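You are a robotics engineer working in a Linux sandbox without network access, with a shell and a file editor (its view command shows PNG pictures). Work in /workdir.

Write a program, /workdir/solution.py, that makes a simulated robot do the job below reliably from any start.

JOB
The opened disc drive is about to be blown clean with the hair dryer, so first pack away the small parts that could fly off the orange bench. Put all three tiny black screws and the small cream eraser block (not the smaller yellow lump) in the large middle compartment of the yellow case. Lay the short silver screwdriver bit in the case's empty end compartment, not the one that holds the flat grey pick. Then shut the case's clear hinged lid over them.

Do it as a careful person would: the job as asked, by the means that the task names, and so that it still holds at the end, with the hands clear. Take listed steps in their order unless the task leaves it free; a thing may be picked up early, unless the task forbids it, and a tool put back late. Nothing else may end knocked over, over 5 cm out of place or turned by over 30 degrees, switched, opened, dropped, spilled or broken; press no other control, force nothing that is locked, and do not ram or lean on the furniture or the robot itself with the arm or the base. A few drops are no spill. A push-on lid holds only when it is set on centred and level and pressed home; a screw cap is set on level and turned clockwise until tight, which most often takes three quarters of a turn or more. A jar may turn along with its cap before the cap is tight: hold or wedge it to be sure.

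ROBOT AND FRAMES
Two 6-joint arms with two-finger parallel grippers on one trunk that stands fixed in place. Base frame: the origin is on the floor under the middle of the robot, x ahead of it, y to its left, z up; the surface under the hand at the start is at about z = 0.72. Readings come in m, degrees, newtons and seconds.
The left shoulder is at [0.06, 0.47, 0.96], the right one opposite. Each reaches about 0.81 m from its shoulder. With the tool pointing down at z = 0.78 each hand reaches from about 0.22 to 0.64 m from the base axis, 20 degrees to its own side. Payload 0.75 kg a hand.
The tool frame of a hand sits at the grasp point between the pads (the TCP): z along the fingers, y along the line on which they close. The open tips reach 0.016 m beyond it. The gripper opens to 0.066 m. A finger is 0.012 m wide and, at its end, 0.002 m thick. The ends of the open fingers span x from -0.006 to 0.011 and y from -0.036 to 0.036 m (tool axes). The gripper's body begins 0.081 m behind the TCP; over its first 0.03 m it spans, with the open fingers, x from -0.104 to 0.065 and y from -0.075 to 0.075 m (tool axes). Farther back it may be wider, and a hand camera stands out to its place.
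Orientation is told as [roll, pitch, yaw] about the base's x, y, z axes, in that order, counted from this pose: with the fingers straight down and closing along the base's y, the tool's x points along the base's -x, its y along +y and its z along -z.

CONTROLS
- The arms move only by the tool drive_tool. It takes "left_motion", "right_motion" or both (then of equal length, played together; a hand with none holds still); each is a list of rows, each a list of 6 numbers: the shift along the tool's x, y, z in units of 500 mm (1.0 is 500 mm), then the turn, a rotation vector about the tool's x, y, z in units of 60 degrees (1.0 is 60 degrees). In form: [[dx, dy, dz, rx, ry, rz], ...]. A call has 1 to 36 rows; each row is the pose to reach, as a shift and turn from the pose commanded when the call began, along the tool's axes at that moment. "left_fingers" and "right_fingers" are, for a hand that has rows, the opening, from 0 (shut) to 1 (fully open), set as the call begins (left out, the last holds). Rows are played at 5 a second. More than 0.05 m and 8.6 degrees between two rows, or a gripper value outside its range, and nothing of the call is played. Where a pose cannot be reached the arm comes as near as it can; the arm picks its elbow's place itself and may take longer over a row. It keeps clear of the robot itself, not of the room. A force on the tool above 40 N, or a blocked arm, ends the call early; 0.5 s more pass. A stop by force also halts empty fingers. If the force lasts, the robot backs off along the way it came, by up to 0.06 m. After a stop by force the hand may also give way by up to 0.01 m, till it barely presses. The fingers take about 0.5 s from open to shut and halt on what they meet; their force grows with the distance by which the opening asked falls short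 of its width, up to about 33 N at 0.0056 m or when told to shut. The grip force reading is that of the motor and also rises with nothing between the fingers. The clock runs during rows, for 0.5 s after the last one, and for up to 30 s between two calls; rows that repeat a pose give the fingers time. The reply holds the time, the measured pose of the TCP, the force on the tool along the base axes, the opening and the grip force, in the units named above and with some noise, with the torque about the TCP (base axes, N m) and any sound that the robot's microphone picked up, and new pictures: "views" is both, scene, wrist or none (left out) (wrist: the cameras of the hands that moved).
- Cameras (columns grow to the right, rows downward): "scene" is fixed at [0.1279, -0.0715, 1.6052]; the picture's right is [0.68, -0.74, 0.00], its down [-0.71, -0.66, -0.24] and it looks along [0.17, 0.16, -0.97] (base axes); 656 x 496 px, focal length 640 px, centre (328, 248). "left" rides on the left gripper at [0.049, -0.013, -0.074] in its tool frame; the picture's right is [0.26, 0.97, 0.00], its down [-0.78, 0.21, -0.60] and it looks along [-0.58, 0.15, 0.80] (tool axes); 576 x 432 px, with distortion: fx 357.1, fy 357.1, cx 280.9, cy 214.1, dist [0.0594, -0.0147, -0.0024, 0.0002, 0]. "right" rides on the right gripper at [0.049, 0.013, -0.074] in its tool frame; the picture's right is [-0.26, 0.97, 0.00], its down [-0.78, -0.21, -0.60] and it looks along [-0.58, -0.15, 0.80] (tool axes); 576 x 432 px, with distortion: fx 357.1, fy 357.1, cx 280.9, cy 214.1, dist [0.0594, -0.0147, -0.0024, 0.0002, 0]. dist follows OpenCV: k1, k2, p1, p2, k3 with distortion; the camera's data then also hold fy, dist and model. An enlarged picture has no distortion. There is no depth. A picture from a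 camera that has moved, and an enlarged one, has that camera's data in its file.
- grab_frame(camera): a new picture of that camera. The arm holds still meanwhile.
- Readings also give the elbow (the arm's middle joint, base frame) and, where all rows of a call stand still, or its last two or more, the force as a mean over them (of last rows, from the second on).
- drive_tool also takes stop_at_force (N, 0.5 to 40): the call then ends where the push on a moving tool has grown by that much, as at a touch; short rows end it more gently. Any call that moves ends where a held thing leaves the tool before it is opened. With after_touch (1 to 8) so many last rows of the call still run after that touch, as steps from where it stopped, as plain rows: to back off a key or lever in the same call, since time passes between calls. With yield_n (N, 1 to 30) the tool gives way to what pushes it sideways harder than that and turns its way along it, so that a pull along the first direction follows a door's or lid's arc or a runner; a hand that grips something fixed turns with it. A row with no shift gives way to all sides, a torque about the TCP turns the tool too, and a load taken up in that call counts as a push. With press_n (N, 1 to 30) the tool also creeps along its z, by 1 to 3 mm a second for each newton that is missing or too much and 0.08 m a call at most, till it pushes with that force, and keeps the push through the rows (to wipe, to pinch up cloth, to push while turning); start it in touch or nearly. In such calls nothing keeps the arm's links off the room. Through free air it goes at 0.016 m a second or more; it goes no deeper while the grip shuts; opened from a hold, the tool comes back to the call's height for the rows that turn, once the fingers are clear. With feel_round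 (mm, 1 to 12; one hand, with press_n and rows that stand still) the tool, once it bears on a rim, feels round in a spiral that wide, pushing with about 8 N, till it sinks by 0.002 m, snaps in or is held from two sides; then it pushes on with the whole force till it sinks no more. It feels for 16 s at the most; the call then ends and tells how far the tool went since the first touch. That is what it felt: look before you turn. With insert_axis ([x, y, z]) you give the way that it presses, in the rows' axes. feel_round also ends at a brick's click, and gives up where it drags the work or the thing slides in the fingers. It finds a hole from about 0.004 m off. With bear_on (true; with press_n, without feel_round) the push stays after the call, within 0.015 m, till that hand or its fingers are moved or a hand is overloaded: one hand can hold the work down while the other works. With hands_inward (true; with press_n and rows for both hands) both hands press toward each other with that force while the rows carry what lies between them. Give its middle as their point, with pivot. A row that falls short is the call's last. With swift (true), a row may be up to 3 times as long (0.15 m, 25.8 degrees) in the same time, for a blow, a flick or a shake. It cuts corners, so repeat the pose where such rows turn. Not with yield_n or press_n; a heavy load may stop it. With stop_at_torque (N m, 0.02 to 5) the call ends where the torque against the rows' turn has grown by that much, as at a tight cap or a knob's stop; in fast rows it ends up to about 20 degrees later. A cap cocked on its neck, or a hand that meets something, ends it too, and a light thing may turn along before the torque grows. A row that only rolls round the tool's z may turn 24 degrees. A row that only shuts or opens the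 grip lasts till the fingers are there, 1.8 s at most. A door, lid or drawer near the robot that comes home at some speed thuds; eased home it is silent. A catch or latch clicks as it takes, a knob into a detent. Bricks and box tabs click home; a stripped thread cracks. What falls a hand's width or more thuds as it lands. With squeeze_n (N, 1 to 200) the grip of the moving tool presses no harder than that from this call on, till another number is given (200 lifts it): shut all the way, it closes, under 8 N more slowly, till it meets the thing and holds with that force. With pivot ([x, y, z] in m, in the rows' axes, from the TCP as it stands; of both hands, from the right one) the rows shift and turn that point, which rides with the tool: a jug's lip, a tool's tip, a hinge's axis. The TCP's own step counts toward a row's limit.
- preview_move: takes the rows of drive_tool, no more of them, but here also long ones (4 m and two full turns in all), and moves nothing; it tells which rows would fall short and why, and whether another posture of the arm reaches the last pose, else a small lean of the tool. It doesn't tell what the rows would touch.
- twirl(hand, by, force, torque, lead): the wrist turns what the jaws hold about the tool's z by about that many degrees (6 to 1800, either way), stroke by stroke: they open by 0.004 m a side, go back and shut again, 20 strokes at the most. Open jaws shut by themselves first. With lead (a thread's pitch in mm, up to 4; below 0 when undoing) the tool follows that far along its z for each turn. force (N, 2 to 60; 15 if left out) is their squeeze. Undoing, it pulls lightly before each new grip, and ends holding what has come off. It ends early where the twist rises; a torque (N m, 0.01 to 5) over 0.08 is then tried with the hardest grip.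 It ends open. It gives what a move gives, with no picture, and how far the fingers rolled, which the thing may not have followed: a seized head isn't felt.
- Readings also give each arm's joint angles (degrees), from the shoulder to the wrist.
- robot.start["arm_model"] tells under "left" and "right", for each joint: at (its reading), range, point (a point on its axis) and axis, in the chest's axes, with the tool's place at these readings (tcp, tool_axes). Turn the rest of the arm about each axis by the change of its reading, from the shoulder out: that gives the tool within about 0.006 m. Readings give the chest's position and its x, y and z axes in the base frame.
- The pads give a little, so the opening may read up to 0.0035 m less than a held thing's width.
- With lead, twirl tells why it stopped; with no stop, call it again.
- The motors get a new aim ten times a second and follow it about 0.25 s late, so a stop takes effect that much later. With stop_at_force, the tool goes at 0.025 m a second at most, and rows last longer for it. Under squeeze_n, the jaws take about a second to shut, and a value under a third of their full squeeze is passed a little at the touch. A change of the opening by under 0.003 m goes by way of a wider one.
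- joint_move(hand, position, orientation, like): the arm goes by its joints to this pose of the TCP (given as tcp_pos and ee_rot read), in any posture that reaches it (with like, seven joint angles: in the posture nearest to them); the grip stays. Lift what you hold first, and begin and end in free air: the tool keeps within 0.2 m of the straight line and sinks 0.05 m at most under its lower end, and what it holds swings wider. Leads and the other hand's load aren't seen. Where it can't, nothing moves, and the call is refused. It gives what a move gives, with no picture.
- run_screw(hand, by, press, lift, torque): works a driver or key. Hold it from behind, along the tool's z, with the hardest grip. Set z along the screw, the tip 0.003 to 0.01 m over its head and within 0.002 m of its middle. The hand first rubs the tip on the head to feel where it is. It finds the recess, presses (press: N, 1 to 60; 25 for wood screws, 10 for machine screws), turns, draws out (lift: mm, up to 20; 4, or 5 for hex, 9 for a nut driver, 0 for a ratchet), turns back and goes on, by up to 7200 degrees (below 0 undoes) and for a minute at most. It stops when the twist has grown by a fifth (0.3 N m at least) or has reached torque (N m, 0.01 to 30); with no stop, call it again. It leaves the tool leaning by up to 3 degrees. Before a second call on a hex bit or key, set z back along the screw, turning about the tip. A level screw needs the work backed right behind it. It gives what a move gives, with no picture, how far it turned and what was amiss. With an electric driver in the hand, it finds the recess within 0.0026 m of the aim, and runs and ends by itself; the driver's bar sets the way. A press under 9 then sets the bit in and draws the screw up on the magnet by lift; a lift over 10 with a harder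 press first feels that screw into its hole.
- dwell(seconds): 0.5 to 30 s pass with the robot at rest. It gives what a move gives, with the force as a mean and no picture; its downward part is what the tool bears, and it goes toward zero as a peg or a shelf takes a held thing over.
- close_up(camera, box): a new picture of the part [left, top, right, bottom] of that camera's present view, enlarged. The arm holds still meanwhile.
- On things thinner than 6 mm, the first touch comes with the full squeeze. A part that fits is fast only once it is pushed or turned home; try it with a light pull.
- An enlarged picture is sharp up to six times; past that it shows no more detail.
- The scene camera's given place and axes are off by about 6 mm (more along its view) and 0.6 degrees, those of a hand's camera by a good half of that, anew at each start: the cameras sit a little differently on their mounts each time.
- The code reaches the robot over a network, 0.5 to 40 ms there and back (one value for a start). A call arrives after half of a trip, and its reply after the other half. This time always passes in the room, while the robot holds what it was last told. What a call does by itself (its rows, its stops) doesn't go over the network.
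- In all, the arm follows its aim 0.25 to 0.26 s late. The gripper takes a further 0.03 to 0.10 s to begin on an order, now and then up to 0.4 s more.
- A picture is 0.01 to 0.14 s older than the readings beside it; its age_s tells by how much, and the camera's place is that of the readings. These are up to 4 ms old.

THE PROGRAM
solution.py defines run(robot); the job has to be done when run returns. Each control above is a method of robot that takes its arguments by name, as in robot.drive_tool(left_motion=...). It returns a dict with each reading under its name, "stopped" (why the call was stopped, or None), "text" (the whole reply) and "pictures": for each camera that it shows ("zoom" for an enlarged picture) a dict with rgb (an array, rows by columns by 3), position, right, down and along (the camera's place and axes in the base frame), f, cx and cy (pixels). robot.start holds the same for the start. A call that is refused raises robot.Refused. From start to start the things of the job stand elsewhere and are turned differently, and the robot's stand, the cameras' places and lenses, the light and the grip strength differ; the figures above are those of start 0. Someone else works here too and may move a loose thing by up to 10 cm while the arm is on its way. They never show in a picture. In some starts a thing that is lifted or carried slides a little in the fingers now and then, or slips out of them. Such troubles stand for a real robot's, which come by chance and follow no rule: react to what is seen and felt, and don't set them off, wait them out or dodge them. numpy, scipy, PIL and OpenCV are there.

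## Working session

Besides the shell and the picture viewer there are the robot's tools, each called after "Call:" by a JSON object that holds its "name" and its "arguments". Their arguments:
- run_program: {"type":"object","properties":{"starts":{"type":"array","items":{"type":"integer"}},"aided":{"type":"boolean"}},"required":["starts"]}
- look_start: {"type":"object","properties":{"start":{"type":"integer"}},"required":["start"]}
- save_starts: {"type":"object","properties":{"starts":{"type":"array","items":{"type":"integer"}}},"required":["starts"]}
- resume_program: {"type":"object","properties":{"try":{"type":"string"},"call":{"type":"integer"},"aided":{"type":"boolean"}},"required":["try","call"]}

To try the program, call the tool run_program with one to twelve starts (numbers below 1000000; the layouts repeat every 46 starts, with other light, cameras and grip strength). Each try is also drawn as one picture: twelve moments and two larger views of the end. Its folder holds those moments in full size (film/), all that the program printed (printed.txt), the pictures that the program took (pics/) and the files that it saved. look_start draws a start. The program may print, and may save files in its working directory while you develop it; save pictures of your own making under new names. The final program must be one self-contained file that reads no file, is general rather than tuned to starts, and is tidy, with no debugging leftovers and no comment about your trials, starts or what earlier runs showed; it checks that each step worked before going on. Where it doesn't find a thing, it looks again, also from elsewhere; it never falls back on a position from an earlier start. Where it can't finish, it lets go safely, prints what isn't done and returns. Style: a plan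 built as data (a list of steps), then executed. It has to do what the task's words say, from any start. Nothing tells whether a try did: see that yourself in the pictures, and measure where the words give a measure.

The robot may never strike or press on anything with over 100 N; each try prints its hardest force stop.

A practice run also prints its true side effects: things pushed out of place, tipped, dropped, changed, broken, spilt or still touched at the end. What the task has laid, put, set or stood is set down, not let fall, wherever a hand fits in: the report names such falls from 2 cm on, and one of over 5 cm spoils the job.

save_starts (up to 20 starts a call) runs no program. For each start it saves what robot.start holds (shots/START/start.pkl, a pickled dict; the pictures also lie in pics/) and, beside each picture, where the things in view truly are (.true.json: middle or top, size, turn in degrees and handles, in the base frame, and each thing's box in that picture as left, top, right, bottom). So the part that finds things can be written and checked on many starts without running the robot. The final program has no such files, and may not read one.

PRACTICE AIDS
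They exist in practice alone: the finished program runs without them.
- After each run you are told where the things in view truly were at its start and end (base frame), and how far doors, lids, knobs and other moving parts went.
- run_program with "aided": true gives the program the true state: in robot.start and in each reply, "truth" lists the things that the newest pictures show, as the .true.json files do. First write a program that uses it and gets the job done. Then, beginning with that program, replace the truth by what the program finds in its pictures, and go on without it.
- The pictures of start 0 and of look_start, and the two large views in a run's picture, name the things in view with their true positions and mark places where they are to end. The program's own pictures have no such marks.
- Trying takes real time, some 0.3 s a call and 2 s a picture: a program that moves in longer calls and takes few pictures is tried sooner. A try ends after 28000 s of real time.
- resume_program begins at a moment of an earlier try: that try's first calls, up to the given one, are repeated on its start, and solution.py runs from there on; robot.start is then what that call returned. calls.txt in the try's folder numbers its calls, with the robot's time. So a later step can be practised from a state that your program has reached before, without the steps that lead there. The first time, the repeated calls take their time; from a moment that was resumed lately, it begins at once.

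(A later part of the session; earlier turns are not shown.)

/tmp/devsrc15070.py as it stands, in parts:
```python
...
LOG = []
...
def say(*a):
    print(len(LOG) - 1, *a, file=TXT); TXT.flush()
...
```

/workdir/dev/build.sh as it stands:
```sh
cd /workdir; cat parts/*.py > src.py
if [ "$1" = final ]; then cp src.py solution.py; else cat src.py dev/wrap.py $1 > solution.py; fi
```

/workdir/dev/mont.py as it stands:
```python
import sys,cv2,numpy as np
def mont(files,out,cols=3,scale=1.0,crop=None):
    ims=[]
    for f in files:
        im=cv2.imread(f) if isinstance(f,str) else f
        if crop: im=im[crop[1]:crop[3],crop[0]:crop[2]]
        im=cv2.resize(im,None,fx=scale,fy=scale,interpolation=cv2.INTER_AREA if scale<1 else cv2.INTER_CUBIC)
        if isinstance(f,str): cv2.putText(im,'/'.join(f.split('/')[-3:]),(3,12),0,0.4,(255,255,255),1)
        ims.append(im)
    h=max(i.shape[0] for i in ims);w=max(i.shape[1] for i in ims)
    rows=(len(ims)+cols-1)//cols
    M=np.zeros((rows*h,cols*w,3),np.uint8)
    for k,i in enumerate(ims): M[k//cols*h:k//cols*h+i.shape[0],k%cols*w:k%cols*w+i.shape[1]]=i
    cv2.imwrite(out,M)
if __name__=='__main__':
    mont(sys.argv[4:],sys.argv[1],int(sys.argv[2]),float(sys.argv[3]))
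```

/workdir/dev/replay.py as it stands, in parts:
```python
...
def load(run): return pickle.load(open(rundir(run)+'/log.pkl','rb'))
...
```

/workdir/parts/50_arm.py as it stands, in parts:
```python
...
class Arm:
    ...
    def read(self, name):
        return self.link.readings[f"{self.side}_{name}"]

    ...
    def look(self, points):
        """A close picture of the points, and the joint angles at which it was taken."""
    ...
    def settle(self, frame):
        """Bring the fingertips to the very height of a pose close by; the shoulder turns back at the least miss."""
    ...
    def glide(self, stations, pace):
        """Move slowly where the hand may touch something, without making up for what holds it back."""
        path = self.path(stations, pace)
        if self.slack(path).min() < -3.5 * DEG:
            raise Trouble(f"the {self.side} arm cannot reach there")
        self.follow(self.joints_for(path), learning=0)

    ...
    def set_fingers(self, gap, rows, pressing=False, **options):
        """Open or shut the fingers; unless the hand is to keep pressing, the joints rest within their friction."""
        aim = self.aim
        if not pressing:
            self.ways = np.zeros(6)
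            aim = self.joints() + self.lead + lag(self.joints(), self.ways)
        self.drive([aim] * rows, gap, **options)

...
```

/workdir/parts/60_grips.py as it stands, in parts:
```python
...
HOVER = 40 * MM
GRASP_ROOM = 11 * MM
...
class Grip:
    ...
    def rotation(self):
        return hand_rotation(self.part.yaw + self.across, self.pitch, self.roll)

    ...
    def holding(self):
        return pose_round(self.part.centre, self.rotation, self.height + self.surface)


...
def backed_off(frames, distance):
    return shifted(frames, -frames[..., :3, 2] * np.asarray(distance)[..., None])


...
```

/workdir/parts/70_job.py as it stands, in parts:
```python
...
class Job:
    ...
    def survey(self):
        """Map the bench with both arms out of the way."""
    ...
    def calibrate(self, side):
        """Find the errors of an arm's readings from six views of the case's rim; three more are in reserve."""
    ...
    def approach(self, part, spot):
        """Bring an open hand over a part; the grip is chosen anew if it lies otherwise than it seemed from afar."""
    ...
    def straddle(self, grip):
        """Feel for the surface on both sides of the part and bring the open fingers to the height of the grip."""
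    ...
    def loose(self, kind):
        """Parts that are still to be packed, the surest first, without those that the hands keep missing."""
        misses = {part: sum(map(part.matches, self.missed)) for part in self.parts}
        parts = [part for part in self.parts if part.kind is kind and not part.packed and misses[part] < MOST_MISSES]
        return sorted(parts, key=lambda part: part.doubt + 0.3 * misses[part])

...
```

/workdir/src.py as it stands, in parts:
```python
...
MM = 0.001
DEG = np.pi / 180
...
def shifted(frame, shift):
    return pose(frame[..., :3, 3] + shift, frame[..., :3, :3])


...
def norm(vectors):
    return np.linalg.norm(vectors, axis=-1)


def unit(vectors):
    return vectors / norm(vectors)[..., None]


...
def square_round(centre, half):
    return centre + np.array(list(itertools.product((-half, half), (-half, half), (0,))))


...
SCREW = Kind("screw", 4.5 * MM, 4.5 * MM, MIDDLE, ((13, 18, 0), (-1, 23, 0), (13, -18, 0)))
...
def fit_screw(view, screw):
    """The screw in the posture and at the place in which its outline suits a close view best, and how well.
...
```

```bash
cd /workdir; python - <<'E'
import json,glob,numpy as np
from collections import defaultdict
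n=0;D=defaultdict(list);P=defaultdict(set)
for s in sorted(int(d.split('/')[-1]) for d in glob.glob('/workdir/shots/[0-9]*')):
    T={}
    for f in glob.glob(f'/workdir/shots/{s}/pics/*.true.json'):
        for t in json.load(open(f))['things']: T[(t['name'],tuple(t.get('centre') or t['top']))]=t
    c=[t for k,t in T.items() if k[0]=='screw case']
    if not c: continue
    c=c[0];a=np.radians(c['yaw']+90)
    for k in T:
        if k[0]=='laptop screw':
            n+=1;d=(np.array(k[1])-c['centre'])[:2]*1e3;u=np.array([d@[np.cos(a),np.sin(a)],d@[-np.sin(a),np.cos(a)]]);P[s%46].add(k[1][:2])
            if -100<u[1]<-30 and abs(u[0])<85: D[s%46,tuple(u.round().tolist()),k[1][:2]].append(s)
for k,v in sorted(D.items()): print(k,v)
print(n,[len(P[k]) for k in range(46)])
E
```

```text
(1, (-50.0, -83.0), (0.43, -0.153)) [1, 277]
(3, (-28.0, -62.0), (0.484, 0.014)) [49, 233]
(8, (-7.0, -81.0), (0.473, -0.151)) [8, 238]
(12, (-52.0, -95.0), (0.428, -0.165)) [12, 242]
(25, (-35.0, -54.0), (0.474, -0.056)) [255, 301, 2003]
(26, (70.0, -66.0), (0.55, -0.136)) [210]
230 [0, 3, 2, 3, 3, 2, 3, 2, 3, 1, 1, 1, 2, 1, 1, 2, 4, 0, 2, 3, 2, 2, 2, 1, 2, 1, 3, 2, 3, 0, 3, 2, 2, 2, 1, 3, 1, 3, 3, 2, 3, 2, 2, 3, 0, 1]
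```

```bash
cd /workdir; cat dev/g12.py dev/g7.py; cat dev/t_jam.py | head -20
```

```text
def trial(robot):
    rng = np.random.default_rng(1); D = []
    def both(g, n, step=0, **k):
        rows = [[0, 0, step * (-1) ** len(LOG) * (j + 1) / n / 500, 0, 0, 0] for j in range(n)]
        if g is not None: k.update(left_fingers=g / 66, right_fingers=g / 66)
        r = robot.drive_tool(left_motion=rows, right_motion=rows, **k)
        return (r['clock'], r['left_finger_gap'] / MM, r['left_finger_force'], r['right_finger_gap'] / MM, r['right_finger_force'])
    modes = [(3, 0, 200), (1, 0, 200), (3, 1, 200), (1, 1, 200), (3, 0, 20), (3, 0, 5), (1, 1, 5), (1, 1, 1)]
    for n in range(240):
        rows, step, sq = modes[n % 8]; g = 15.5 if n < 120 else rng.uniform(5, 30)
        both(45, 1, squeeze_n=200)
        D.append((n % 8, g, both(g, 2), both(1.35, rows, step, squeeze_n=sq), both(None, 1)))
    pickle.dump(D, open('D.pkl', 'wb'))

def trial(robot):
    job = Job(robot)
    for arm in job.arms.values():
        for sq in (200, 14, 5):
            out = []
            for g in (6, 9, 12, 13.5, 15.5, 17, 19):
                arm.set_fingers(25 * MM, 1, True, squeeze_n=sq); arm.set_fingers(g * MM, 4, True); arm.set_fingers(1.4 * MM, 6, True, squeeze_n=sq)
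                out.append(f"{g}:{arm.read('finger_gap') / MM:.1f}/{arm.read('finger_force'):.0f}")
            print(arm.side, sq, *out)
import sys;sys.path.insert(0,'/workdir/dev')
from replay import *
from t_g10 import R
from mont import mont
ims=[];Ls={}
for d in R:
    if d['jam']:
        print(d['run'].split('t')[-1],d['k'],'m',d['mode'],d['pitch'],d['z'],d['off'][:2],d['off1'][1],d['seq'])
        if d['run'] not in Ls: Ls[d['run']]=load(d['run'])
        L=Ls[d['run']]
        ks=[i for i in range(d['k'],d['k']+6) if L[i][0]=='close_up']
        if len(ks)==2:
          for i in ks:
            im=picture(d['run'],i,'zoom',L)['rgb'][66:366,138:438,::-1].copy();im=(255*(im/255.)**.55).astype(np.uint8);cv2.putText(im,f"{d['run'].split('t')[-1]} {i}",(4,22),0,.8,(255,255,255),2);ims.append(im)
mont(ims[:24],'/workdir/view/a.png',8,.6)
```

```bash
cd /workdir; cp -r parts dev/parts_052; cat > dev/g17.py <<'E'

MODES = dict(plain=((), 1.35, 200), stair=((9, 5.2), 1.35, 200), soft=((), 1.35, 3), stairsoft=((9, 5.2), 1.35, 3), wide=((), 1.9, 200), shut=((), 0, 3))
def trial(robot):
    job = Job(robot); job.survey(); job.calibrate('left'); job.calibrate('right')
    rng = np.random.default_rng(int(abs(job.room.case[0, 3]) * 1e6))
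    part = None; used = []
    for n in range(60):
        if len(LOG) > CALLS: break
        try:
            if n: job.survey()
            ps = sorted((p for p in job.loose(SCREW) if p.doubt < .36 and not p.in_case and not any(norm(p.centre - u) < 8 * MM for u in used)), key=lambda p: p.centre[1])
            if not ps: break
            part = ps[n % len(ps)]; job.tried = []
            try: grip = job.approach(part, SCREW.spots[0])
            except Trouble: job.missed += [part] * 2; raise
            arm = grip.arm; part = grip.part
            if not part.upright: used.append(part.centre); continue
            job.straddle(grip); hy = unit(grip.rotation[:, 1] * [1, 1, 0])
            rd = lambda: (round(arm.read('finger_gap') / MM, 1), round(arm.read('finger_force'), 1))
            for cyc in range(20):
                mode = str(rng.choice(list(MODES))); steps, goal, sq = MODES[mode]
                arm.settle(shifted(grip.holding(), hy * rng.uniform(-.8, .8) * MM))
                k = len(LOG) - 1; seq = []; why = ''; dt = 0
                try:
                    for g in steps: arm.set_fingers(g * MM, 2, squeeze_n=sq); seq.append(rd())
                    t = job.link.readings['clock']; arm.set_fingers(goal * MM, 1, squeeze_n=sq); seq.append(rd()); dt = job.link.readings['clock'] - t
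                    arm.set_fingers(None, 1, True); seq.append(rd())
                    if goal == 0: arm.set_fingers(None, 1, True); seq.append(rd())
                except Trouble as t: why = 'left' if 'held' in str(t) else 'force' if 'force' in str(t) else str(t)
                ok = not why and arm.read('finger_force') > 1.2 and arm.read('finger_gap') > .7 * MM; there = ok
                arm.set_fingers(grip.width + GRASP_ROOM, 2, True, squeeze_n=200)
                if not ok or cyc % 5 == 4:
                    s2, like = fit_screw(arm.look(square_round(part.centre, 20 * MM))[0], grip.part)
                    there = like > .6 and s2.upright and norm(s2.centre - grip.part.centre) < 5 * MM
                say('TRY', repr(dict(k=k, mode=mode, pitch=round(grip.pitch / DEG), seq=seq, dt=round(dt, 2), why=why, ok=bool(ok), there=bool(there))))
                if not there: break
            arm.glide([backed_off(grip.holding(), HOVER)], 10 * MM)
        except Trouble: pass
CALLS = 1000
E
bash dev/build.sh dev/g17.py
```

```text
(no output)
```

Call:
{"name": "run_program", "arguments": {"starts": [124,143,147], "aided": true}}

```text
start 124: the program ran to its end; ended at 1041 s after 1020 calls; force stops 1, the hardest at 40 N; side effects: none; picture: runs/052_start124/film.png
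truly, at the start (base frame, m): laptop screw middle [0.414, 0.153, 0.723], turned 88.0 degrees; screw case middle well top [0.375, -0.072, 0.723], turned -90.0 degrees; laptop screw middle [0.441, -0.315, 0.723], turned -100.0 degrees; eraser middle [0.349, 0.143, 0.723], turned -124.0 degrees; driver bit middle [0.421, 0.054, 0.723], turned 17.0 degrees; screw case near well top [0.333, -0.072, 0.723], turned -90.0 degrees; clear case lid middle [0.38, -0.126, 0.774], turned to 110.0 degrees (shut 0.0, open 180.0); hair dryer cord middle [0.493, -0.253, 0.726]; screw case middle [0.38, -0.07, 0.729], turned -90.0 degrees; prying pick middle [0.424, -0.055, 0.724], turned -90.0 degrees; mains tester middle [0.623, -0.211, 0.727], turned 5.0 degrees; flat screwdriver middle [0.665, -0.221, 0.729], turned 12.0 degrees; near memory clip middle [0.617, -0.038, 0.748], turned to 0.0 degrees (shut 0.0, open 4.0); test lead middle [0.507, 0.325, 0.73]; network plug middle [0.503, 0.356, 0.724], turned -137.0 degrees; memory module middle [0.651, -0.03, 0.746], turned -85.0 degrees
truly, at the end (base frame, m): laptop screw middle [0.415, 0.152, 0.723], turned 61.0 degrees; screw case middle well top [0.375, -0.072, 0.723], turned -90.0 degrees; laptop screw middle [0.278, -0.001, 0.723], turned -27.0 degrees; eraser middle [0.349, 0.143, 0.723], turned -124.0 degrees; driver bit middle [0.421, 0.054, 0.723], turned 17.0 degrees; screw case near well top [0.333, -0.072, 0.723], turned -90.0 degrees; clear case lid middle [0.38, -0.126, 0.774], turned to 110.0 degrees (shut 0.0, open 180.0); screw case middle [0.38, -0.07, 0.729], turned -90.0 degrees; prying pick middle [0.424, -0.055, 0.724], turned -90.0 degrees; hair dryer cord middle [0.493, -0.253, 0.726]; near memory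 clip middle [0.617, -0.038, 0.748], turned to 0.0 degrees (shut 0.0, open 4.0); network plug middle [0.503, 0.356, 0.724], turned -137.0 degrees; test lead middle [0.507, 0.325, 0.73]; black laptop lid middle [0.645, -0.019, 0.723], turned to -0.0 degrees (shut 0.0, open 125.0); opened laptop middle [0.646, -0.019, 0.74], turned -85.0 degrees; memory module middle [0.651, -0.03, 0.746], turned -85.0 degrees
truly, parts that move: clear case lid turns from 0 (shut) to 180 (open) degrees: 110 at the start, 110 to 110 on the way, 110 at the end; near memory clip turns from 0 (shut) to 4 (open) degrees: 0 at the start, 0 to 0 on the way, 0 at the end; zero knob turns from -90 (shut) to 90 (open) degrees: -0 at the start, -0 to -0 on the way, -0 at the end; black laptop lid turns from 0 (shut) to 125 (open) degrees: -0 at the start, -0 to -0 on the way, -0 at the end; far memory clip turns from 0 (shut) to 4 (open) degrees: 0 at the start, 0 to 0 on the way, 0 at the end; laser sled slides from 0 (shut) to 16 (open) mm: 0 at the start, 0 to 0 on the way, 0 at the end; silver laptop lid turns from 0 (shut) to 130 (open) degrees: -0 at the start, -0 to -0 on the way, -0 at the end; tweezer arm turns from 0 (shut) to 3 (open) degrees: -0 at the start, -0 to -0 on the way, -0 at the end

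start 143: the program ran to its end; ended at 1181 s after 1185 calls; force stops 0; side effects: none; picture: runs/052_start143/film.png
truly, at the start (base frame, m): laptop screw middle [0.453, 0.063, 0.723], turned 111.0 degrees; screw case middle well top [0.492, -0.033, 0.723], turned -45.0 degrees; laptop screw middle [0.399, 0.065, 0.723], turned 38.0 degrees; eraser middle [0.447, 0.091, 0.723], turned -136.0 degrees; driver bit middle [0.339, -0.122, 0.723], turned -91.0 degrees; screw case near well top [0.463, -0.062, 0.723], turned -45.0 degrees; clear case lid middle [0.535, -0.068, 0.774], turned to 110.0 degrees (shut 0.0, open 180.0); prying pick middle [0.515, 0.013, 0.724], turned -45.0 degrees; screw case middle [0.495, -0.028, 0.729], turned -45.0 degrees; red meter plug middle [0.343, 0.366, 0.758], turned -57.0 degrees; test lead middle [0.306, 0.341, 0.73]; near memory clip middle [0.64, 0.162, 0.748], turned to 0.0 degrees (shut 0.0, open 4.0); laser sled middle [0.601, 0.297, 0.76], slid to 0.0 (shut 0.0, open 0.016); zero knob middle [0.386, 0.398, 0.755], turned to -0.0 degrees (shut -90.0, open 90.0); memory module middle [0.659, 0.192, 0.746], turned -40.0 degrees; opened laptop middle [0.647, 0.196, 0.74], turned -40.0 degrees
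truly, at the end (base frame, m): laptop screw middle [0.463, 0.055, 0.723], turned 135.0 degrees; screw case middle well top [0.492, -0.033, 0.723], turned -45.0 degrees; laptop screw middle [0.406, 0.067, 0.723], turned 45.0 degrees; eraser middle [0.447, 0.091, 0.723], turned -136.0 degrees; driver bit middle [0.339, -0.122, 0.723], turned -91.0 degrees; screw case near well top [0.463, -0.062, 0.723], turned -45.0 degrees; clear case lid middle [0.535, -0.068, 0.774], turned to 110.0 degrees (shut 0.0, open 180.0); prying pick middle [0.515, 0.013, 0.724], turned -45.0 degrees; screw case middle [0.495, -0.028, 0.729], turned -45.0 degrees; near memory clip middle [0.64, 0.162, 0.748], turned to 0.0 degrees (shut 0.0, open 4.0); black laptop lid middle [0.646, 0.195, 0.723], turned to -0.0 degrees (shut 0.0, open 125.0); opened laptop middle [0.647, 0.196, 0.74], turned -40.0 degrees; memory module middle [0.659, 0.192, 0.746], turned -40.0 degrees; test lead middle [0.306, 0.341, 0.73]; red meter plug middle [0.343, 0.366, 0.758], turned -57.0 degrees; laser sled middle [0.601, 0.297, 0.76], slid to 0.0 (shut 0.0, open 0.016)
truly, parts that move: clear case lid turns from 0 (shut) to 180 (open) degrees: 110 at the start, 110 to 110 on the way, 110 at the end; near memory clip turns from 0 (shut) to 4 (open) degrees: 0 at the start, 0 to 0 on the way, 0 at the end; laser sled slides from 0 (shut) to 16 (open) mm: 0 at the start, 0 to 0 on the way, 0 at the end; zero knob turns from -90 (shut) to 90 (open) degrees: -0 at the start, -0 to -0 on the way, -0 at the end; range dial turns from 0 (shut) to 330 (open) degrees: -0 at the start, -0 to -0 on the way, -0 at the end; black laptop lid turns from 0 (shut) to 125 (open) degrees: -0 at the start, -0 to -0 on the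 way, -0 at the end; far memory clip turns from 0 (shut) to 4 (open) degrees: 0 at the start, 0 to 0 on the way, 0 at the end

start 147: the program ran to its end; ended at 1193 s after 1202 calls; force stops 0; side effects: none; picture: runs/052_start147/film.png
truly, at the start (base frame, m): screw case middle well top [0.457, 0.002, 0.723], turned -45.0 degrees; laptop screw middle [0.549, -0.141, 0.723], turned -106.0 degrees; eraser middle [0.401, 0.066, 0.723], turned -51.0 degrees; driver bit middle [0.238, 0.115, 0.723], turned 154.0 degrees; screw case near well top [0.428, -0.027, 0.723], turned -45.0 degrees; clear case lid middle [0.499, -0.033, 0.774], turned to 110.0 degrees (shut 0.0, open 180.0); laser sled middle [0.565, 0.333, 0.76], slid to 0.0 (shut 0.0, open 0.016); near memory clip middle [0.604, 0.198, 0.748], turned to 0.0 degrees (shut 0.0, open 4.0); drive spindle middle [0.602, 0.324, 0.76], turned to -0.0 degrees (shut 0.0, open 360.0); prying pick middle [0.48, 0.048, 0.724], turned -45.0 degrees; disc tray middle [0.593, 0.339, 0.756], slid to 0.0 (shut 0.0, open 0.095); memory module middle [0.623, 0.227, 0.746], turned -40.0 degrees; disc drive middle [0.603, 0.323, 0.758], turned -56.0 degrees; opened laptop middle [0.612, 0.231, 0.74], turned -40.0 degrees; red meter plug middle [0.307, 0.401, 0.758], turned -57.0 degrees; black laptop lid middle [0.611, 0.23, 0.723], turned to -0.0 degrees (shut 0.0, open 125.0)
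truly, at the end (base frame, m): screw case middle well top [0.457, 0.002, 0.723], turned -45.0 degrees; laptop screw middle [0.563, -0.139, 0.723], turned -91.0 degrees; eraser middle [0.401, 0.066, 0.723], turned -51.0 degrees; driver bit middle [0.238, 0.115, 0.723], turned 154.0 degrees; screw case near well top [0.428, -0.027, 0.723], turned -45.0 degrees; clear case lid middle [0.499, -0.033, 0.774], turned to 110.0 degrees (shut 0.0, open 180.0); hair dryer cord middle [0.669, -0.042, 0.726]; screw case middle [0.46, 0.007, 0.729], turned -45.0 degrees; prying pick middle [0.48, 0.048, 0.724], turned -45.0 degrees; red meter plug middle [0.307, 0.401, 0.758], turned -57.0 degrees; range dial middle [0.307, 0.452, 0.756], turned to -0.0 degrees (shut 0.0, open 330.0); zero knob middle [0.351, 0.433, 0.755], turned to -0.0 degrees (shut -90.0, open 90.0); test lead middle [0.313, 0.475, 0.748]; test lead middle [0.27, 0.377, 0.73]; multimeter middle [0.34, 0.471, 0.737], turned -57.0 degrees; mains tester middle [0.731, 0.079, 0.727], turned 50.0 degrees
truly, parts that move: clear case lid turns from 0 (shut) to 180 (open) degrees: 110 at the start, 110 to 110 on the way, 110 at the end; laser sled slides from 0 (shut) to 16 (open) mm: 0 at the start, 0 to 0 on the way, 0 at the end; near memory clip turns from 0 (shut) to 4 (open) degrees: 0 at the start, 0 to 0 on the way, 0 at the end; drive spindle turns from 0 (shut) to 360 (open) degrees: -0 at the start, -0 to -0 on the way, -0 at the end; disc tray slides from 0 (shut) to 95 (open) mm: 0 at the start, 0 to 0 on the way, 0 at the end; black laptop lid turns from 0 (shut) to 125 (open) degrees: -0 at the start, -0 to -0 on the way, -0 at the end; range dial turns from 0 (shut) to 330 (open) degrees: -0 at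 the start, -0 to -0 on the way, -0 at the end; zero knob turns from -90 (shut) to 90 (open) degrees: -0 at the start, -0 to -0 on the way, -0 at the end
```

```bash
cd /workdir && ls runs | tail -20 && cat dev/g17.py && for f in runs/052_*/dev.txt; do echo $f; grep -c TRY $f; done
```

```text
048_start149
049_start124
049_start139
049_start142
049_start143
049_start144
049_start149
050_start117
050_start129
050_start131
050_start139
050_start140
050_start141
050_start146
050_start149
051_start140
051_start146
052_start124
052_start143
052_start147

MODES = dict(plain=((), 1.35, 200), stair=((9, 5.2), 1.35, 200), soft=((), 1.35, 3), stairsoft=((9, 5.2), 1.35, 3), wide=((), 1.9, 200), shut=((), 0, 3))
def trial(robot):
    job = Job(robot); job.survey(); job.calibrate('left'); job.calibrate('right')
    rng = np.random.default_rng(int(abs(job.room.case[0, 3]) * 1e6))
    part = None; used = []
    for n in range(60):
        if len(LOG) > CALLS: break
        try:
            if n: job.survey()
            ps = sorted((p for p in job.loose(SCREW) if p.doubt < .36 and not p.in_case and not any(norm(p.centre - u) < 8 * MM for u in used)), key=lambda p: p.centre[1])
            if not ps: break
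            part = ps[n % len(ps)]; job.tried = []
            try: grip = job.approach(part, SCREW.spots[0])
            except Trouble: job.missed += [part] * 2; raise
            arm = grip.arm; part = grip.part
            if not part.upright: used.append(part.centre); continue
            job.straddle(grip); hy = unit(grip.rotation[:, 1] * [1, 1, 0])
            rd = lambda: (round(arm.read('finger_gap') / MM, 1), round(arm.read('finger_force'), 1))
            for cyc in range(20):
                mode = str(rng.choice(list(MODES))); steps, goal, sq = MODES[mode]
                arm.settle(shifted(grip.holding(), hy * rng.uniform(-.8, .8) * MM))
                k = len(LOG) - 1; seq = []; why = ''; dt = 0
                try:
                    for g in steps: arm.set_fingers(g * MM, 2, squeeze_n=sq); seq.append(rd())
                    t = job.link.readings['clock']; arm.set_fingers(goal * MM, 1, squeeze_n=sq); seq.append(rd()); dt = job.link.readings['clock'] - t
                    arm.set_fingers(None, 1, True); seq.append(rd())
                    if goal == 0: arm.set_fingers(None, 1, True); seq.append(rd())
                except Trouble as t: why = 'left' if 'held' in str(t) else 'force' if 'force' in str(t) else str(t)
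                ok = not why and arm.read('finger_force') > 1.2 and arm.read('finger_gap') > .7 * MM; there = ok
                arm.set_fingers(grip.width + GRASP_ROOM, 2, True, squeeze_n=200)
                if not ok or cyc % 5 == 4:
                    s2, like = fit_screw(arm.look(square_round(part.centre, 20 * MM))[0], grip.part)
                    there = like > .6 and s2.upright and norm(s2.centre - grip.part.centre) < 5 * MM
                say('TRY', repr(dict(k=k, mode=mode, pitch=round(grip.pitch / DEG), seq=seq, dt=round(dt, 2), why=why, ok=bool(ok), there=bool(there))))
                if not there: break
            arm.glide([backed_off(grip.holding(), HOVER)], 10 * MM)
        except Trouble: pass
CALLS = 1000
runs/052_start124/dev.txt
119
runs/052_start143/dev.txt
117
runs/052_start147/dev.txt
118
```

```bash
cd /workdir && cat parts/10_base.py parts/50_arm.py
```

```text
"""Pack the screws, the eraser and the bit into the yellow case and shut its lid.

The scene camera maps the bench. Each arm calibrates its joints and its camera
on the rim of the case, and every grasp and release is then aimed with the hand
camera. The steps of the job are listed in PLAN at the end of the file.
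"""
import itertools
from collections import Counter
from contextlib import suppress
from dataclasses import dataclass, replace
from typing import Callable

import cv2
import numpy as np
from scipy import ndimage
from scipy.optimize import least_squares
from scipy.spatial.transform import Rotation

MM = 0.001
DEG = np.pi / 180
BENCH_Z = 0.72
UP = np.array([0.0, 0.0, 1.0])


class Trouble(Exception):
    """A step did not work."""


# ---------------------------------------------------------------- geometry

def pose(position=(0, 0, 0), rotation=np.eye(3)):
    position = np.asarray(position, float)
    frames = np.zeros(np.broadcast_shapes(position.shape[:-1], rotation.shape[:-2]) + (4, 4))
    frames[..., :3, :3], frames[..., :3, 3], frames[..., 3, 3] = rotation, position, 1
    return frames


def turn(axis, angle):
    """Rotation matrices about the x (0), y (1) or z (2) axis."""
    a, b = (axis + 1) % 3, (axis + 2) % 3
    matrix = np.zeros(np.shape(angle) + (3, 3))
    matrix[..., axis, axis] = 1
    matrix[..., a, a] = matrix[..., b, b] = np.cos(angle)
    matrix[..., b, a], matrix[..., a, b] = np.sin(angle), -np.sin(angle)
    return matrix


def nudge(six):
    """The pose made of a shift and a rotation vector."""
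    return pose(six[:3], cv2.Rodrigues(np.asarray(six[3:], float))[0])


def invert(frame):
    return np.linalg.inv(frame)


def carry(frame, points):
    """Points given in a frame, in the frame's parent."""
    return np.asarray(points) @ frame[:3, :3].T + frame[:3, 3]


def shifted(frame, shift):
    return pose(frame[..., :3, 3] + shift, frame[..., :3, :3])


def on_bench(xy, yaw=0.0):
    return pose([xy[0], xy[1], BENCH_Z], turn(2, yaw))


def yaw_of(frame):
    return np.arctan2(frame[1, 0], frame[0, 0])


def norm(vectors):
    return np.linalg.norm(vectors, axis=-1)


def unit(vectors):
    return vectors / norm(vectors)[..., None]


def wrap(angle, period=2 * np.pi):
    return (angle + period / 2) % period - period / 2


def square_round(centre, half):
    return centre + np.array(list(itertools.product((-half, half), (-half, half), (0,))))


def plane_grid(half_x, half_y, step, z):
    """Points of a level plane; columns run along x and rows along y."""
    x, y = np.meshgrid(*(np.arange(-round(h / step), round(h / step) + 1) * step for h in (half_x, half_y)))
    return np.stack([x, y, np.full_like(x, z)], axis=-1)


# ---------------------------------------------------------------- the hand's shape (tool frame)

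FULL_GAP = 66 * MM
# Any smaller opening is taken as an order to shut.
LEAST_GAP = 1.35 * MM
TIP = np.array([3, 0, 16]) * MM
# Sections of a finger in mm: z, least x, greatest x, inner and outer face beyond half the gap.
FINGER_SECTIONS = np.array([[16, -2.5, 8.5, 0, 1.5], [-20, -16, 18, 3, 19], [-35, -22, 24, 5, 25],
                            [-48, -27, 32, 6, 28], [-78, -18, 24, 7, 28]]) * MM
# Corners of the rail, the hand camera, the camera bracket and the wrist.
HAND_BLOCKS = np.array([[[-20, -75, -105], [24, 75, -79]], [[24, -26, -97], [65, 26, -73]],
                        [[-112, -25, -140], [-35, 25, -98]], [[-36, -36, -220], [36, 36, -105]]]) * MM


def finger_section(z):
    return [np.interp(-z, -FINGER_SECTIONS[:, 0], column) for column in FINGER_SECTIONS.T[1:]]


def finger_points(gap, side):
    heights = TIP[2] - np.array([0, 3, 6, 9, 12, 15, 18, 23, 29, 36, 43, 51, 58, 64, 72, 80, 88]) * MM
    low, high, inner, outer = finger_section(heights)
    lines = [*itertools.product((low, high), (inner, outer)), ((low + high) / 2, outer)]
    return np.vstack([np.c_[x, side * (gap / 2 + y), heights] for x, y in lines])


def block_points(corners, spacing):
    """Points along the edges of a box."""
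    axes = [np.linspace(a, b, 2 + int((b - a) / spacing)) for a, b in zip(*corners)]
    points = np.array(list(itertools.product(*axes)))
    return points[((points == corners[0]) | (points == corners[1])).sum(axis=1) >= 2]


def block_distance(points, corners):
    beyond = np.maximum(corners[0] - points, points - corners[1])
    return norm(np.maximum(beyond, 0)) + np.minimum(beyond.max(axis=-1), 0)


BODY_POINTS = np.vstack([block_points(block, 16 * MM) for block in HAND_BLOCKS])


def hand_points(gap):
    return np.vstack([finger_points(gap, 1), finger_points(gap, -1), BODY_POINTS])


def hand_distance(points, gap):
    """How far points lie from the hand; the fingers and the space between them count as one solid."""
    low, high, _, outer = finger_section(points[..., 2])
    corners = [(low, -gap / 2 - outer, FINGER_SECTIONS[-1, 0]), (high, gap / 2 + outer, TIP[2])]
    fingers = [np.stack(np.broadcast_arrays(*corner), axis=-1) for corner in corners]
    return np.min([block_distance(points, block) for block in (fingers, *HAND_BLOCKS)], axis=0)


def tip_of(frames):
    return frames[..., :3, :3] @ TIP + frames[..., :3, 3]


def pose_for_tip(tip, rotation):
    return pose(tip - rotation @ TIP, rotation)


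# ---------------------------------------------------------------- pictures

def camera_of(picture):
    axes = np.array([picture["right"], picture["down"], picture["along"]]).T
    return pose(picture["position"], Rotation.from_matrix(axes).as_matrix())


class View:
    """A picture without distortion and the place of its camera."""

    def __init__(self, picture, camera):
        self.rgb = np.asarray(picture["rgb"], np.float32)
        self.focal, self.centre = picture["f"], np.array([picture["cx"], picture["cy"]])
        self.camera = camera
        self.clear = np.ones(self.rgb.shape[:2], np.uint8)

    def project(self, points):
        local = carry(invert(self.camera), points)
        return local[..., :2] / np.maximum(local[..., 2:], MM) * self.focal + self.centre

    def rays(self, pixels):
        """Directions of pixels in the camera's own frame."""
        flat = (np.asarray(pixels, float) - self.centre) / self.focal
        return np.concatenate([flat, np.ones_like(flat[..., :1])], axis=-1)

    def ground(self, pixels, z):
        return hit_level(self.camera, self.rays(pixels), z)

    def pixel_size(self, point):
        return carry(invert(self.camera), point)[2] / self.focal

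    def sample(self, points):
        """Colours at a grid of points, and which of the points are in clear view."""
        pixels = np.clip(self.project(points), -99, 9999).astype(np.float32)
        return (cv2.remap(self.rgb, pixels, None, cv2.INTER_LINEAR, borderMode=cv2.BORDER_REPLICATE),
                cv2.remap(self.clear, pixels, None, cv2.INTER_NEAREST) > 0)

    def hide_fingers(self, tool, gap):
        for side in (1, -1):
            sections = finger_points(gap, side).reshape(5, -1, 3)
            for k in range(sections.shape[1] - 1):
                pixels = self.project(carry(tool, sections[:, k:k + 2].reshape(-1, 3)))
                cv2.fillConvexPoly(self.clear, cv2.convexHull(pixels.astype(np.int32)), 0)


def hit_level(camera, rays, z):
    """Where rays of a camera meet the level plane at height z."""
    directions = rays @ camera[:3, :3].T
    return camera[:3, 3] + directions * (z - camera[2, 3]) / np.minimum(directions[..., 2:], -1e-3)


def zoom_box(view, points, least=0):
    """The part of a whole view that holds the points, in the view's own proportions."""
    size = np.array(view.rgb.shape[1::-1])
    pixels = np.clip(view.project(points), 0, size)
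    low, high = pixels.min(axis=0), pixels.max(axis=0)
    span = size * np.clip(((high - low) / size).max(), max(least, 1 / 6), 1)
    corner = np.clip((low + high - span) / 2, 0, size - span)
    return [int(v) for v in np.r_[corner, corner + span]]


def channels(rgb, blur):
    return cv2.split(cv2.GaussianBlur(rgb, (0, 0), blur))


def is_yellow(red, green, blue):
    return (green - blue > 0.52 * (red - blue)) & (red - blue > 0.5 * red) & (red > 60) & (green < 1.1 * red)


# ---------------------------------------------------------------- the arms

UPPER_ARM = np.array([0.06, 0.0, 0.3])
FOREARM = 0.3
HAND_LENGTH = 0.2
MOVING_JOINTS = [0, 1, 3, 4, 5, 6]
DOWN = np.diag([-1.0, 1.0, -1.0])
FRICTION = np.array([0.13, 1.05, 0.25, 0.06, 0.05, 0.05]) * DEG
# Likely errors of the six joint readings, of the camera's mount and of the shoulder's place.
ERROR_SPREAD = np.r_[np.array([1.5, 0.5, 0.5, 3.5, 3.5, 3.5]) * DEG, np.array([3, 3, 6]) * MM, [0.35 * DEG] * 3,
                     np.array([12, 12, 0.3]) * MM]


def forward(joints):
    """Poses of the tool about the shoulder."""
    waist, shoulder, elbow, roll, bend, spin = np.moveaxis(joints, -1, 0)
    upper = turn(2, waist) @ turn(1, shoulder)
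    fore = upper @ turn(1, elbow)
    hand = fore @ turn(2, roll) @ turn(1, bend) @ turn(2, spin)
    return pose(upper @ UPPER_ARM + fore[..., 2] * FOREARM + hand[..., 2] * HAND_LENGTH, hand)


def inverse(frames):
    """Joint angles for poses about the shoulder; NaN where they lie too far off."""
    wrist = frames[..., :3, 3] - frames[..., :3, 2] * HAND_LENGTH
    length, slant = norm(UPPER_ARM), np.arctan2(UPPER_ARM[0], UPPER_ARM[2])
    cosine = (norm(wrist) ** 2 - length ** 2 - FOREARM ** 2) / (2 * length * FOREARM)
    fold = np.arccos(np.where(np.abs(cosine) <= 1, cosine, np.nan))
    waist = np.arctan2(wrist[..., 1], wrist[..., 0])
    shoulder = (np.arctan2(norm(wrist[..., :2]), wrist[..., 2]) - slant
                - np.arctan2(FOREARM * np.sin(fold), length + FOREARM * np.cos(fold)))
    hand = turn(1, -shoulder - fold - slant) @ turn(2, -waist) @ frames[..., :3, :3]
    return np.stack([waist, shoulder, fold + slant, np.arctan2(hand[..., 1, 2], hand[..., 0, 2]),
                     np.arccos(np.clip(hand[..., 2, 2], -1, 1)), np.arctan2(hand[..., 2, 1], -hand[..., 2, 0])], -1)


def row_between(start, frames):
    """Rows of drive_tool that lead from one pose to others."""
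    change = invert(start) @ frames
    return np.c_[change[:, :3, 3] / 0.5, Rotation.from_matrix(change[:, :3, :3]).as_rotvec() / (60 * DEG)]


def lag(joints, ways):
    """How far the joints trail their aims when they turn these ways; the shoulder's lag grows with the reach."""
    frame, lags = forward(joints), ways * FRICTION
    reach = norm(frame[:2, 3] - frame[:2, 2] * HAND_LENGTH)
    lags[1] += (1.3 * lags[1] - 3.2 * DEG) * (reach - 0.43)
    return lags


class Link:
    """The robot, its latest readings and the number of clicks that it has heard."""

    def __init__(self, robot):
        self.robot, self.readings, self.clicks = robot, robot.start, 0

    def call(self, control, **arguments):
        try:
            reply = getattr(self.robot, control)(**arguments)
        except self.robot.Refused as refusal:
            raise Trouble(f"{control} was refused: {refusal}") from refusal
        if "left_tcp_pos" in reply:
            self.readings = reply
        self.clicks += "click" in str(reply.get("heard"))
        return reply

    def picture(self, camera, box=None):
        if box is None:
            return self.call("grab_frame", camera=camera)["pictures"][camera]
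        return self.call("close_up", camera=camera, box=box)["pictures"]["zoom"]


class Arm:
    """One arm, with the errors of its readings and the lag of its joints taken out."""

    def __init__(self, link, side):
        self.link, self.side = link, side
        start = link.robot.start
        model = start["arm_model"][side]
        self.shoulder = np.array(model["point"][1]) + start["chest position"]
        self.limits = np.array(model["range"])[MOVING_JOINTS].T * DEG + [[4 * DEG], [-3 * DEG]]
        self.limits[0, [2, 4]] = 28 * DEG, 15 * DEG
        self.lens = start["pictures"][side]
        self.mount = invert(self.read_pose()) @ camera_of(self.lens)
        self.errors = np.zeros(len(ERROR_SPREAD))
        self.aim, self.gap = self.joints(), self.read("finger_gap")
        self.lead, self.ways = np.zeros(6), np.zeros(6)

    def read(self, name):
        return self.link.readings[f"{self.side}_{name}"]

    def read_pose(self):
        rotation = Rotation.from_euler("xyz", self.read("ee_rot"), degrees=True).as_matrix()
        return pose(self.read("tcp_pos"), rotation @ DOWN)

    def joints(self):
        return inverse(shifted(self.read_pose(), -self.shoulder))

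    def tool_at(self, joints, errors=None):
        errors = self.errors if errors is None else errors
        return shifted(forward(joints + errors[:6]), self.shoulder + errors[12:])

    def camera_at(self, joints, errors):
        return self.tool_at(joints, errors) @ self.mount @ nudge(errors[6:12])

    def tool(self):
        return self.tool_at(self.joints())

    def tip(self):
        return tip_of(self.tool())

    def joints_for(self, frames):
        return wrap(inverse(shifted(frames, -self.shoulder - self.errors[12:])) - self.errors[:6])

    def slack(self, frames):
        """How far each pose keeps the joints from their limits; below zero where it is out of reach."""
        joints = self.joints_for(frames)
        return np.nan_to_num(np.minimum(joints - self.limits[0], self.limits[1] - joints).min(axis=-1), nan=-1.0)

    def look(self, points):
        """A close picture of the points, and the joint angles at which it was taken."""
        whole = View(self.lens, self.camera_at(self.joints(), self.errors))
        picture = self.link.picture(self.side, zoom_box(whole, points))
        joints = inverse(shifted(camera_of(picture) @ invert(self.mount), -self.shoulder))
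        view = View(picture, self.camera_at(joints, self.errors))
        view.hide_fingers(self.tool_at(joints), self.read("finger_gap"))
        return view, joints

    def path(self, stations, pace):
        """Poses that take the fingertips in straight lines through the stations, one pace apart."""
        frames, previous = [], self.tool()
        for station in stations:
            first, last = self.joints_for(previous), self.joints_for(station)
            ends = tip_of(previous), tip_of(station)
            count = int(max(norm(ends[1] - ends[0]) / pace, np.abs(last - first).max() / (6 * DEG))) + 2
            rotations = self.tool_at(np.linspace(first, last, count))[:, :3, :3]
            frames.append(pose_for_tip(np.linspace(*ends, count), rotations)[1:])
            previous = station
        return np.concatenate(frames)

    def drive(self, aims, gap=None, **options):
        """Send joint aims as rows, cutting steps that are too long for one row."""
        aims = np.vstack([self.aim, aims])
        steps = row_between(forward(aims[:-1]), forward(aims[1:]))
        cuts = np.maximum(norm(steps[:, :3]) / 0.09, norm(steps[:, 3:]) / 0.135).astype(int) + 2
        aims = np.vstack([np.linspace(a, b, count)[1:] for a, b, count in zip(aims, aims[1:], cuts)])
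        if gap is not None:
            self.gap = gap
            options[f"{self.side}_fingers"] = float(np.clip(gap / FULL_GAP, 0, 1))
        for chunk in np.array_split(aims, -(-len(aims) // 36)):
            options[f"{self.side}_motion"] = row_between(forward(self.aim), forward(chunk)).tolist()
            reply = self.link.call("drive_tool", **options)
            self.aim = chunk[-1]
            if reply["stopped"] or "out of reach" in reply["text"]:
                self.aim, self.lead, self.ways = self.joints(), np.zeros(6), np.zeros(6)
                raise Trouble(f"the {self.side} arm stopped: {reply['stopped'] or 'out of reach'}")

    def follow(self, path, gap=None, learning=0.4):
        """Move through joint positions, with each aim ahead by the lag that its joint will have."""
        previous, aims = self.joints(), []
        for joints in path:
            ways = np.where(np.abs(joints - previous) > FRICTION / 5, np.sign(joints - previous), self.ways)
            if ways[1] != self.ways[1]:
                aims.append(previous + self.lead + lag(previous, ways))
            aims.append(joints + self.lead + lag(joints, ways))
            self.ways, previous = ways, np.where((joints - previous) * ways > 0, joints, previous)
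        self.drive(aims + aims[-1:] * min(len(aims), 3), gap)
        self.lead += learning * np.clip(path[-1] - self.joints(), -1.5 * DEG, 1.5 * DEG)

    def move(self, stations, pace=35 * MM, tolerance=6 * MM, gap=None):
        """Move through free air and correct what is missing at the end; the tolerance may differ by axis."""
        path = self.path(stations, pace)
        if self.slack(path).min() < -3.5 * DEG:
            raise Trouble(f"the {self.side} arm cannot reach there")
        self.follow(self.joints_for(path), gap)
        for leeway in np.array([0, 0, 0, 0.2, 0.5, 1, 2, 4]) * MM:
            if norm((tip_of(path[-1]) - self.tip()) / (tolerance + leeway)) < 1:
                return
            self.follow(self.joints_for(path[-1:]))
        raise Trouble(f"the {self.side} arm does not get to its place")

    def settle(self, frame):
        """Bring the fingertips to the very height of a pose close by; the shoulder turns back at the least miss."""
        for _ in range(40):
            miss = self.tip() - tip_of(frame)
            level = abs(miss[2]) < 0.35 * MM
            if level and norm(miss[:2]) < 0.9 * MM:
                return
            self.ways[1] = 0 if level else np.sign(miss[2])
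            self.follow([self.joints_for(frame)])
        raise Trouble(f"the {self.side} arm does not get to its place")

    def glide(self, stations, pace):
        """Move slowly where the hand may touch something, without making up for what holds it back."""
        path = self.path(stations, pace)
        if self.slack(path).min() < -3.5 * DEG:
            raise Trouble(f"the {self.side} arm cannot reach there")
        self.follow(self.joints_for(path), learning=0)

    def feel_down(self, frame, depth, firmness=3.5 * MM):
        """Go down from a pose in small steps until the fingertips stay behind by that much."""
        for sink in np.arange(0, depth + MM, 3 * MM):
            self.glide([shifted(frame, -UP * sink)], 20 * MM)
            if self.tip()[2] > tip_of(frame)[2] - sink + firmness:
                break

    def set_fingers(self, gap, rows, pressing=False, **options):
        """Open or shut the fingers; unless the hand is to keep pressing, the joints rest within their friction."""
        aim = self.aim
        if not pressing:
            self.ways = np.zeros(6)
            aim = self.joints() + self.lead + lag(self.joints(), self.ways)
        self.drive([aim] * rows, gap, **options)

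    def nip(self, pressing):
        """Close lightly on a thin thing, which would take the full squeeze if the fingers were told to shut on it.

        Where they stop depends on how far they come, so several runs are tried until they feel the thing.
        """
        for gap in np.array([0, 12, 6, 17, 9, 13.5, 7.5, 18.5, 10.5]) * MM:
            if gap:
                self.set_fingers(gap, 2, pressing=True)
            self.set_fingers(LEAST_GAP, 5, pressing or gap > 0, squeeze_n=200)
            if self.read("finger_force") > 1.2:
                return
            if self.read("finger_gap") < LEAST_GAP:
                break
        raise Trouble(f"the {self.side} fingers feel nothing between them")

    def let_go(self):
        """Open by the least step that the fingers take directly, without swinging wider first."""
        if self.gap <= LEAST_GAP:
            self.set_fingers(self.read("finger_gap") + 5 * MM, 4)

    def holds_something(self):
        return self.gap <= LEAST_GAP and self.read("finger_gap") > 0.5 * MM and self.read("finger_force") > 0.5


@dataclass(eq=False)
class Shot:
    """A view of the case from a hand, the joint angles for it, and the pieces of the rim with their rays."""
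    view: View
    joints: np.ndarray
    seen: tuple

    def misses(self, arm, case, errors):
        return rim_misses(arm.camera_at(self.joints, errors), case, *self.seen)


def fit_errors(arm, case, shots, scale):
    arm.errors = robust_fit(lambda errors: np.concatenate([shot.misses(arm, case, errors) for shot in shots]),
                            arm.errors, ERROR_SPREAD, scale)


def refine_errors(arm, case, shots):
    """Trace the rim anew and fit again; returns how many shots bear the result out."""
    for gate, scale in ((2.5 * MM, 1.0), (1.5 * MM, 0.7)):
        for shot in shots:
            shot.view.camera = arm.camera_at(shot.joints, arm.errors)
            shot.seen = trace_rim(shot.view, case, gate)
        fit_errors(arm, case, shots, scale)
    return sum(np.sum(np.abs(shot.misses(arm, case, arm.errors)) < 1) > 25 for shot in shots)
```

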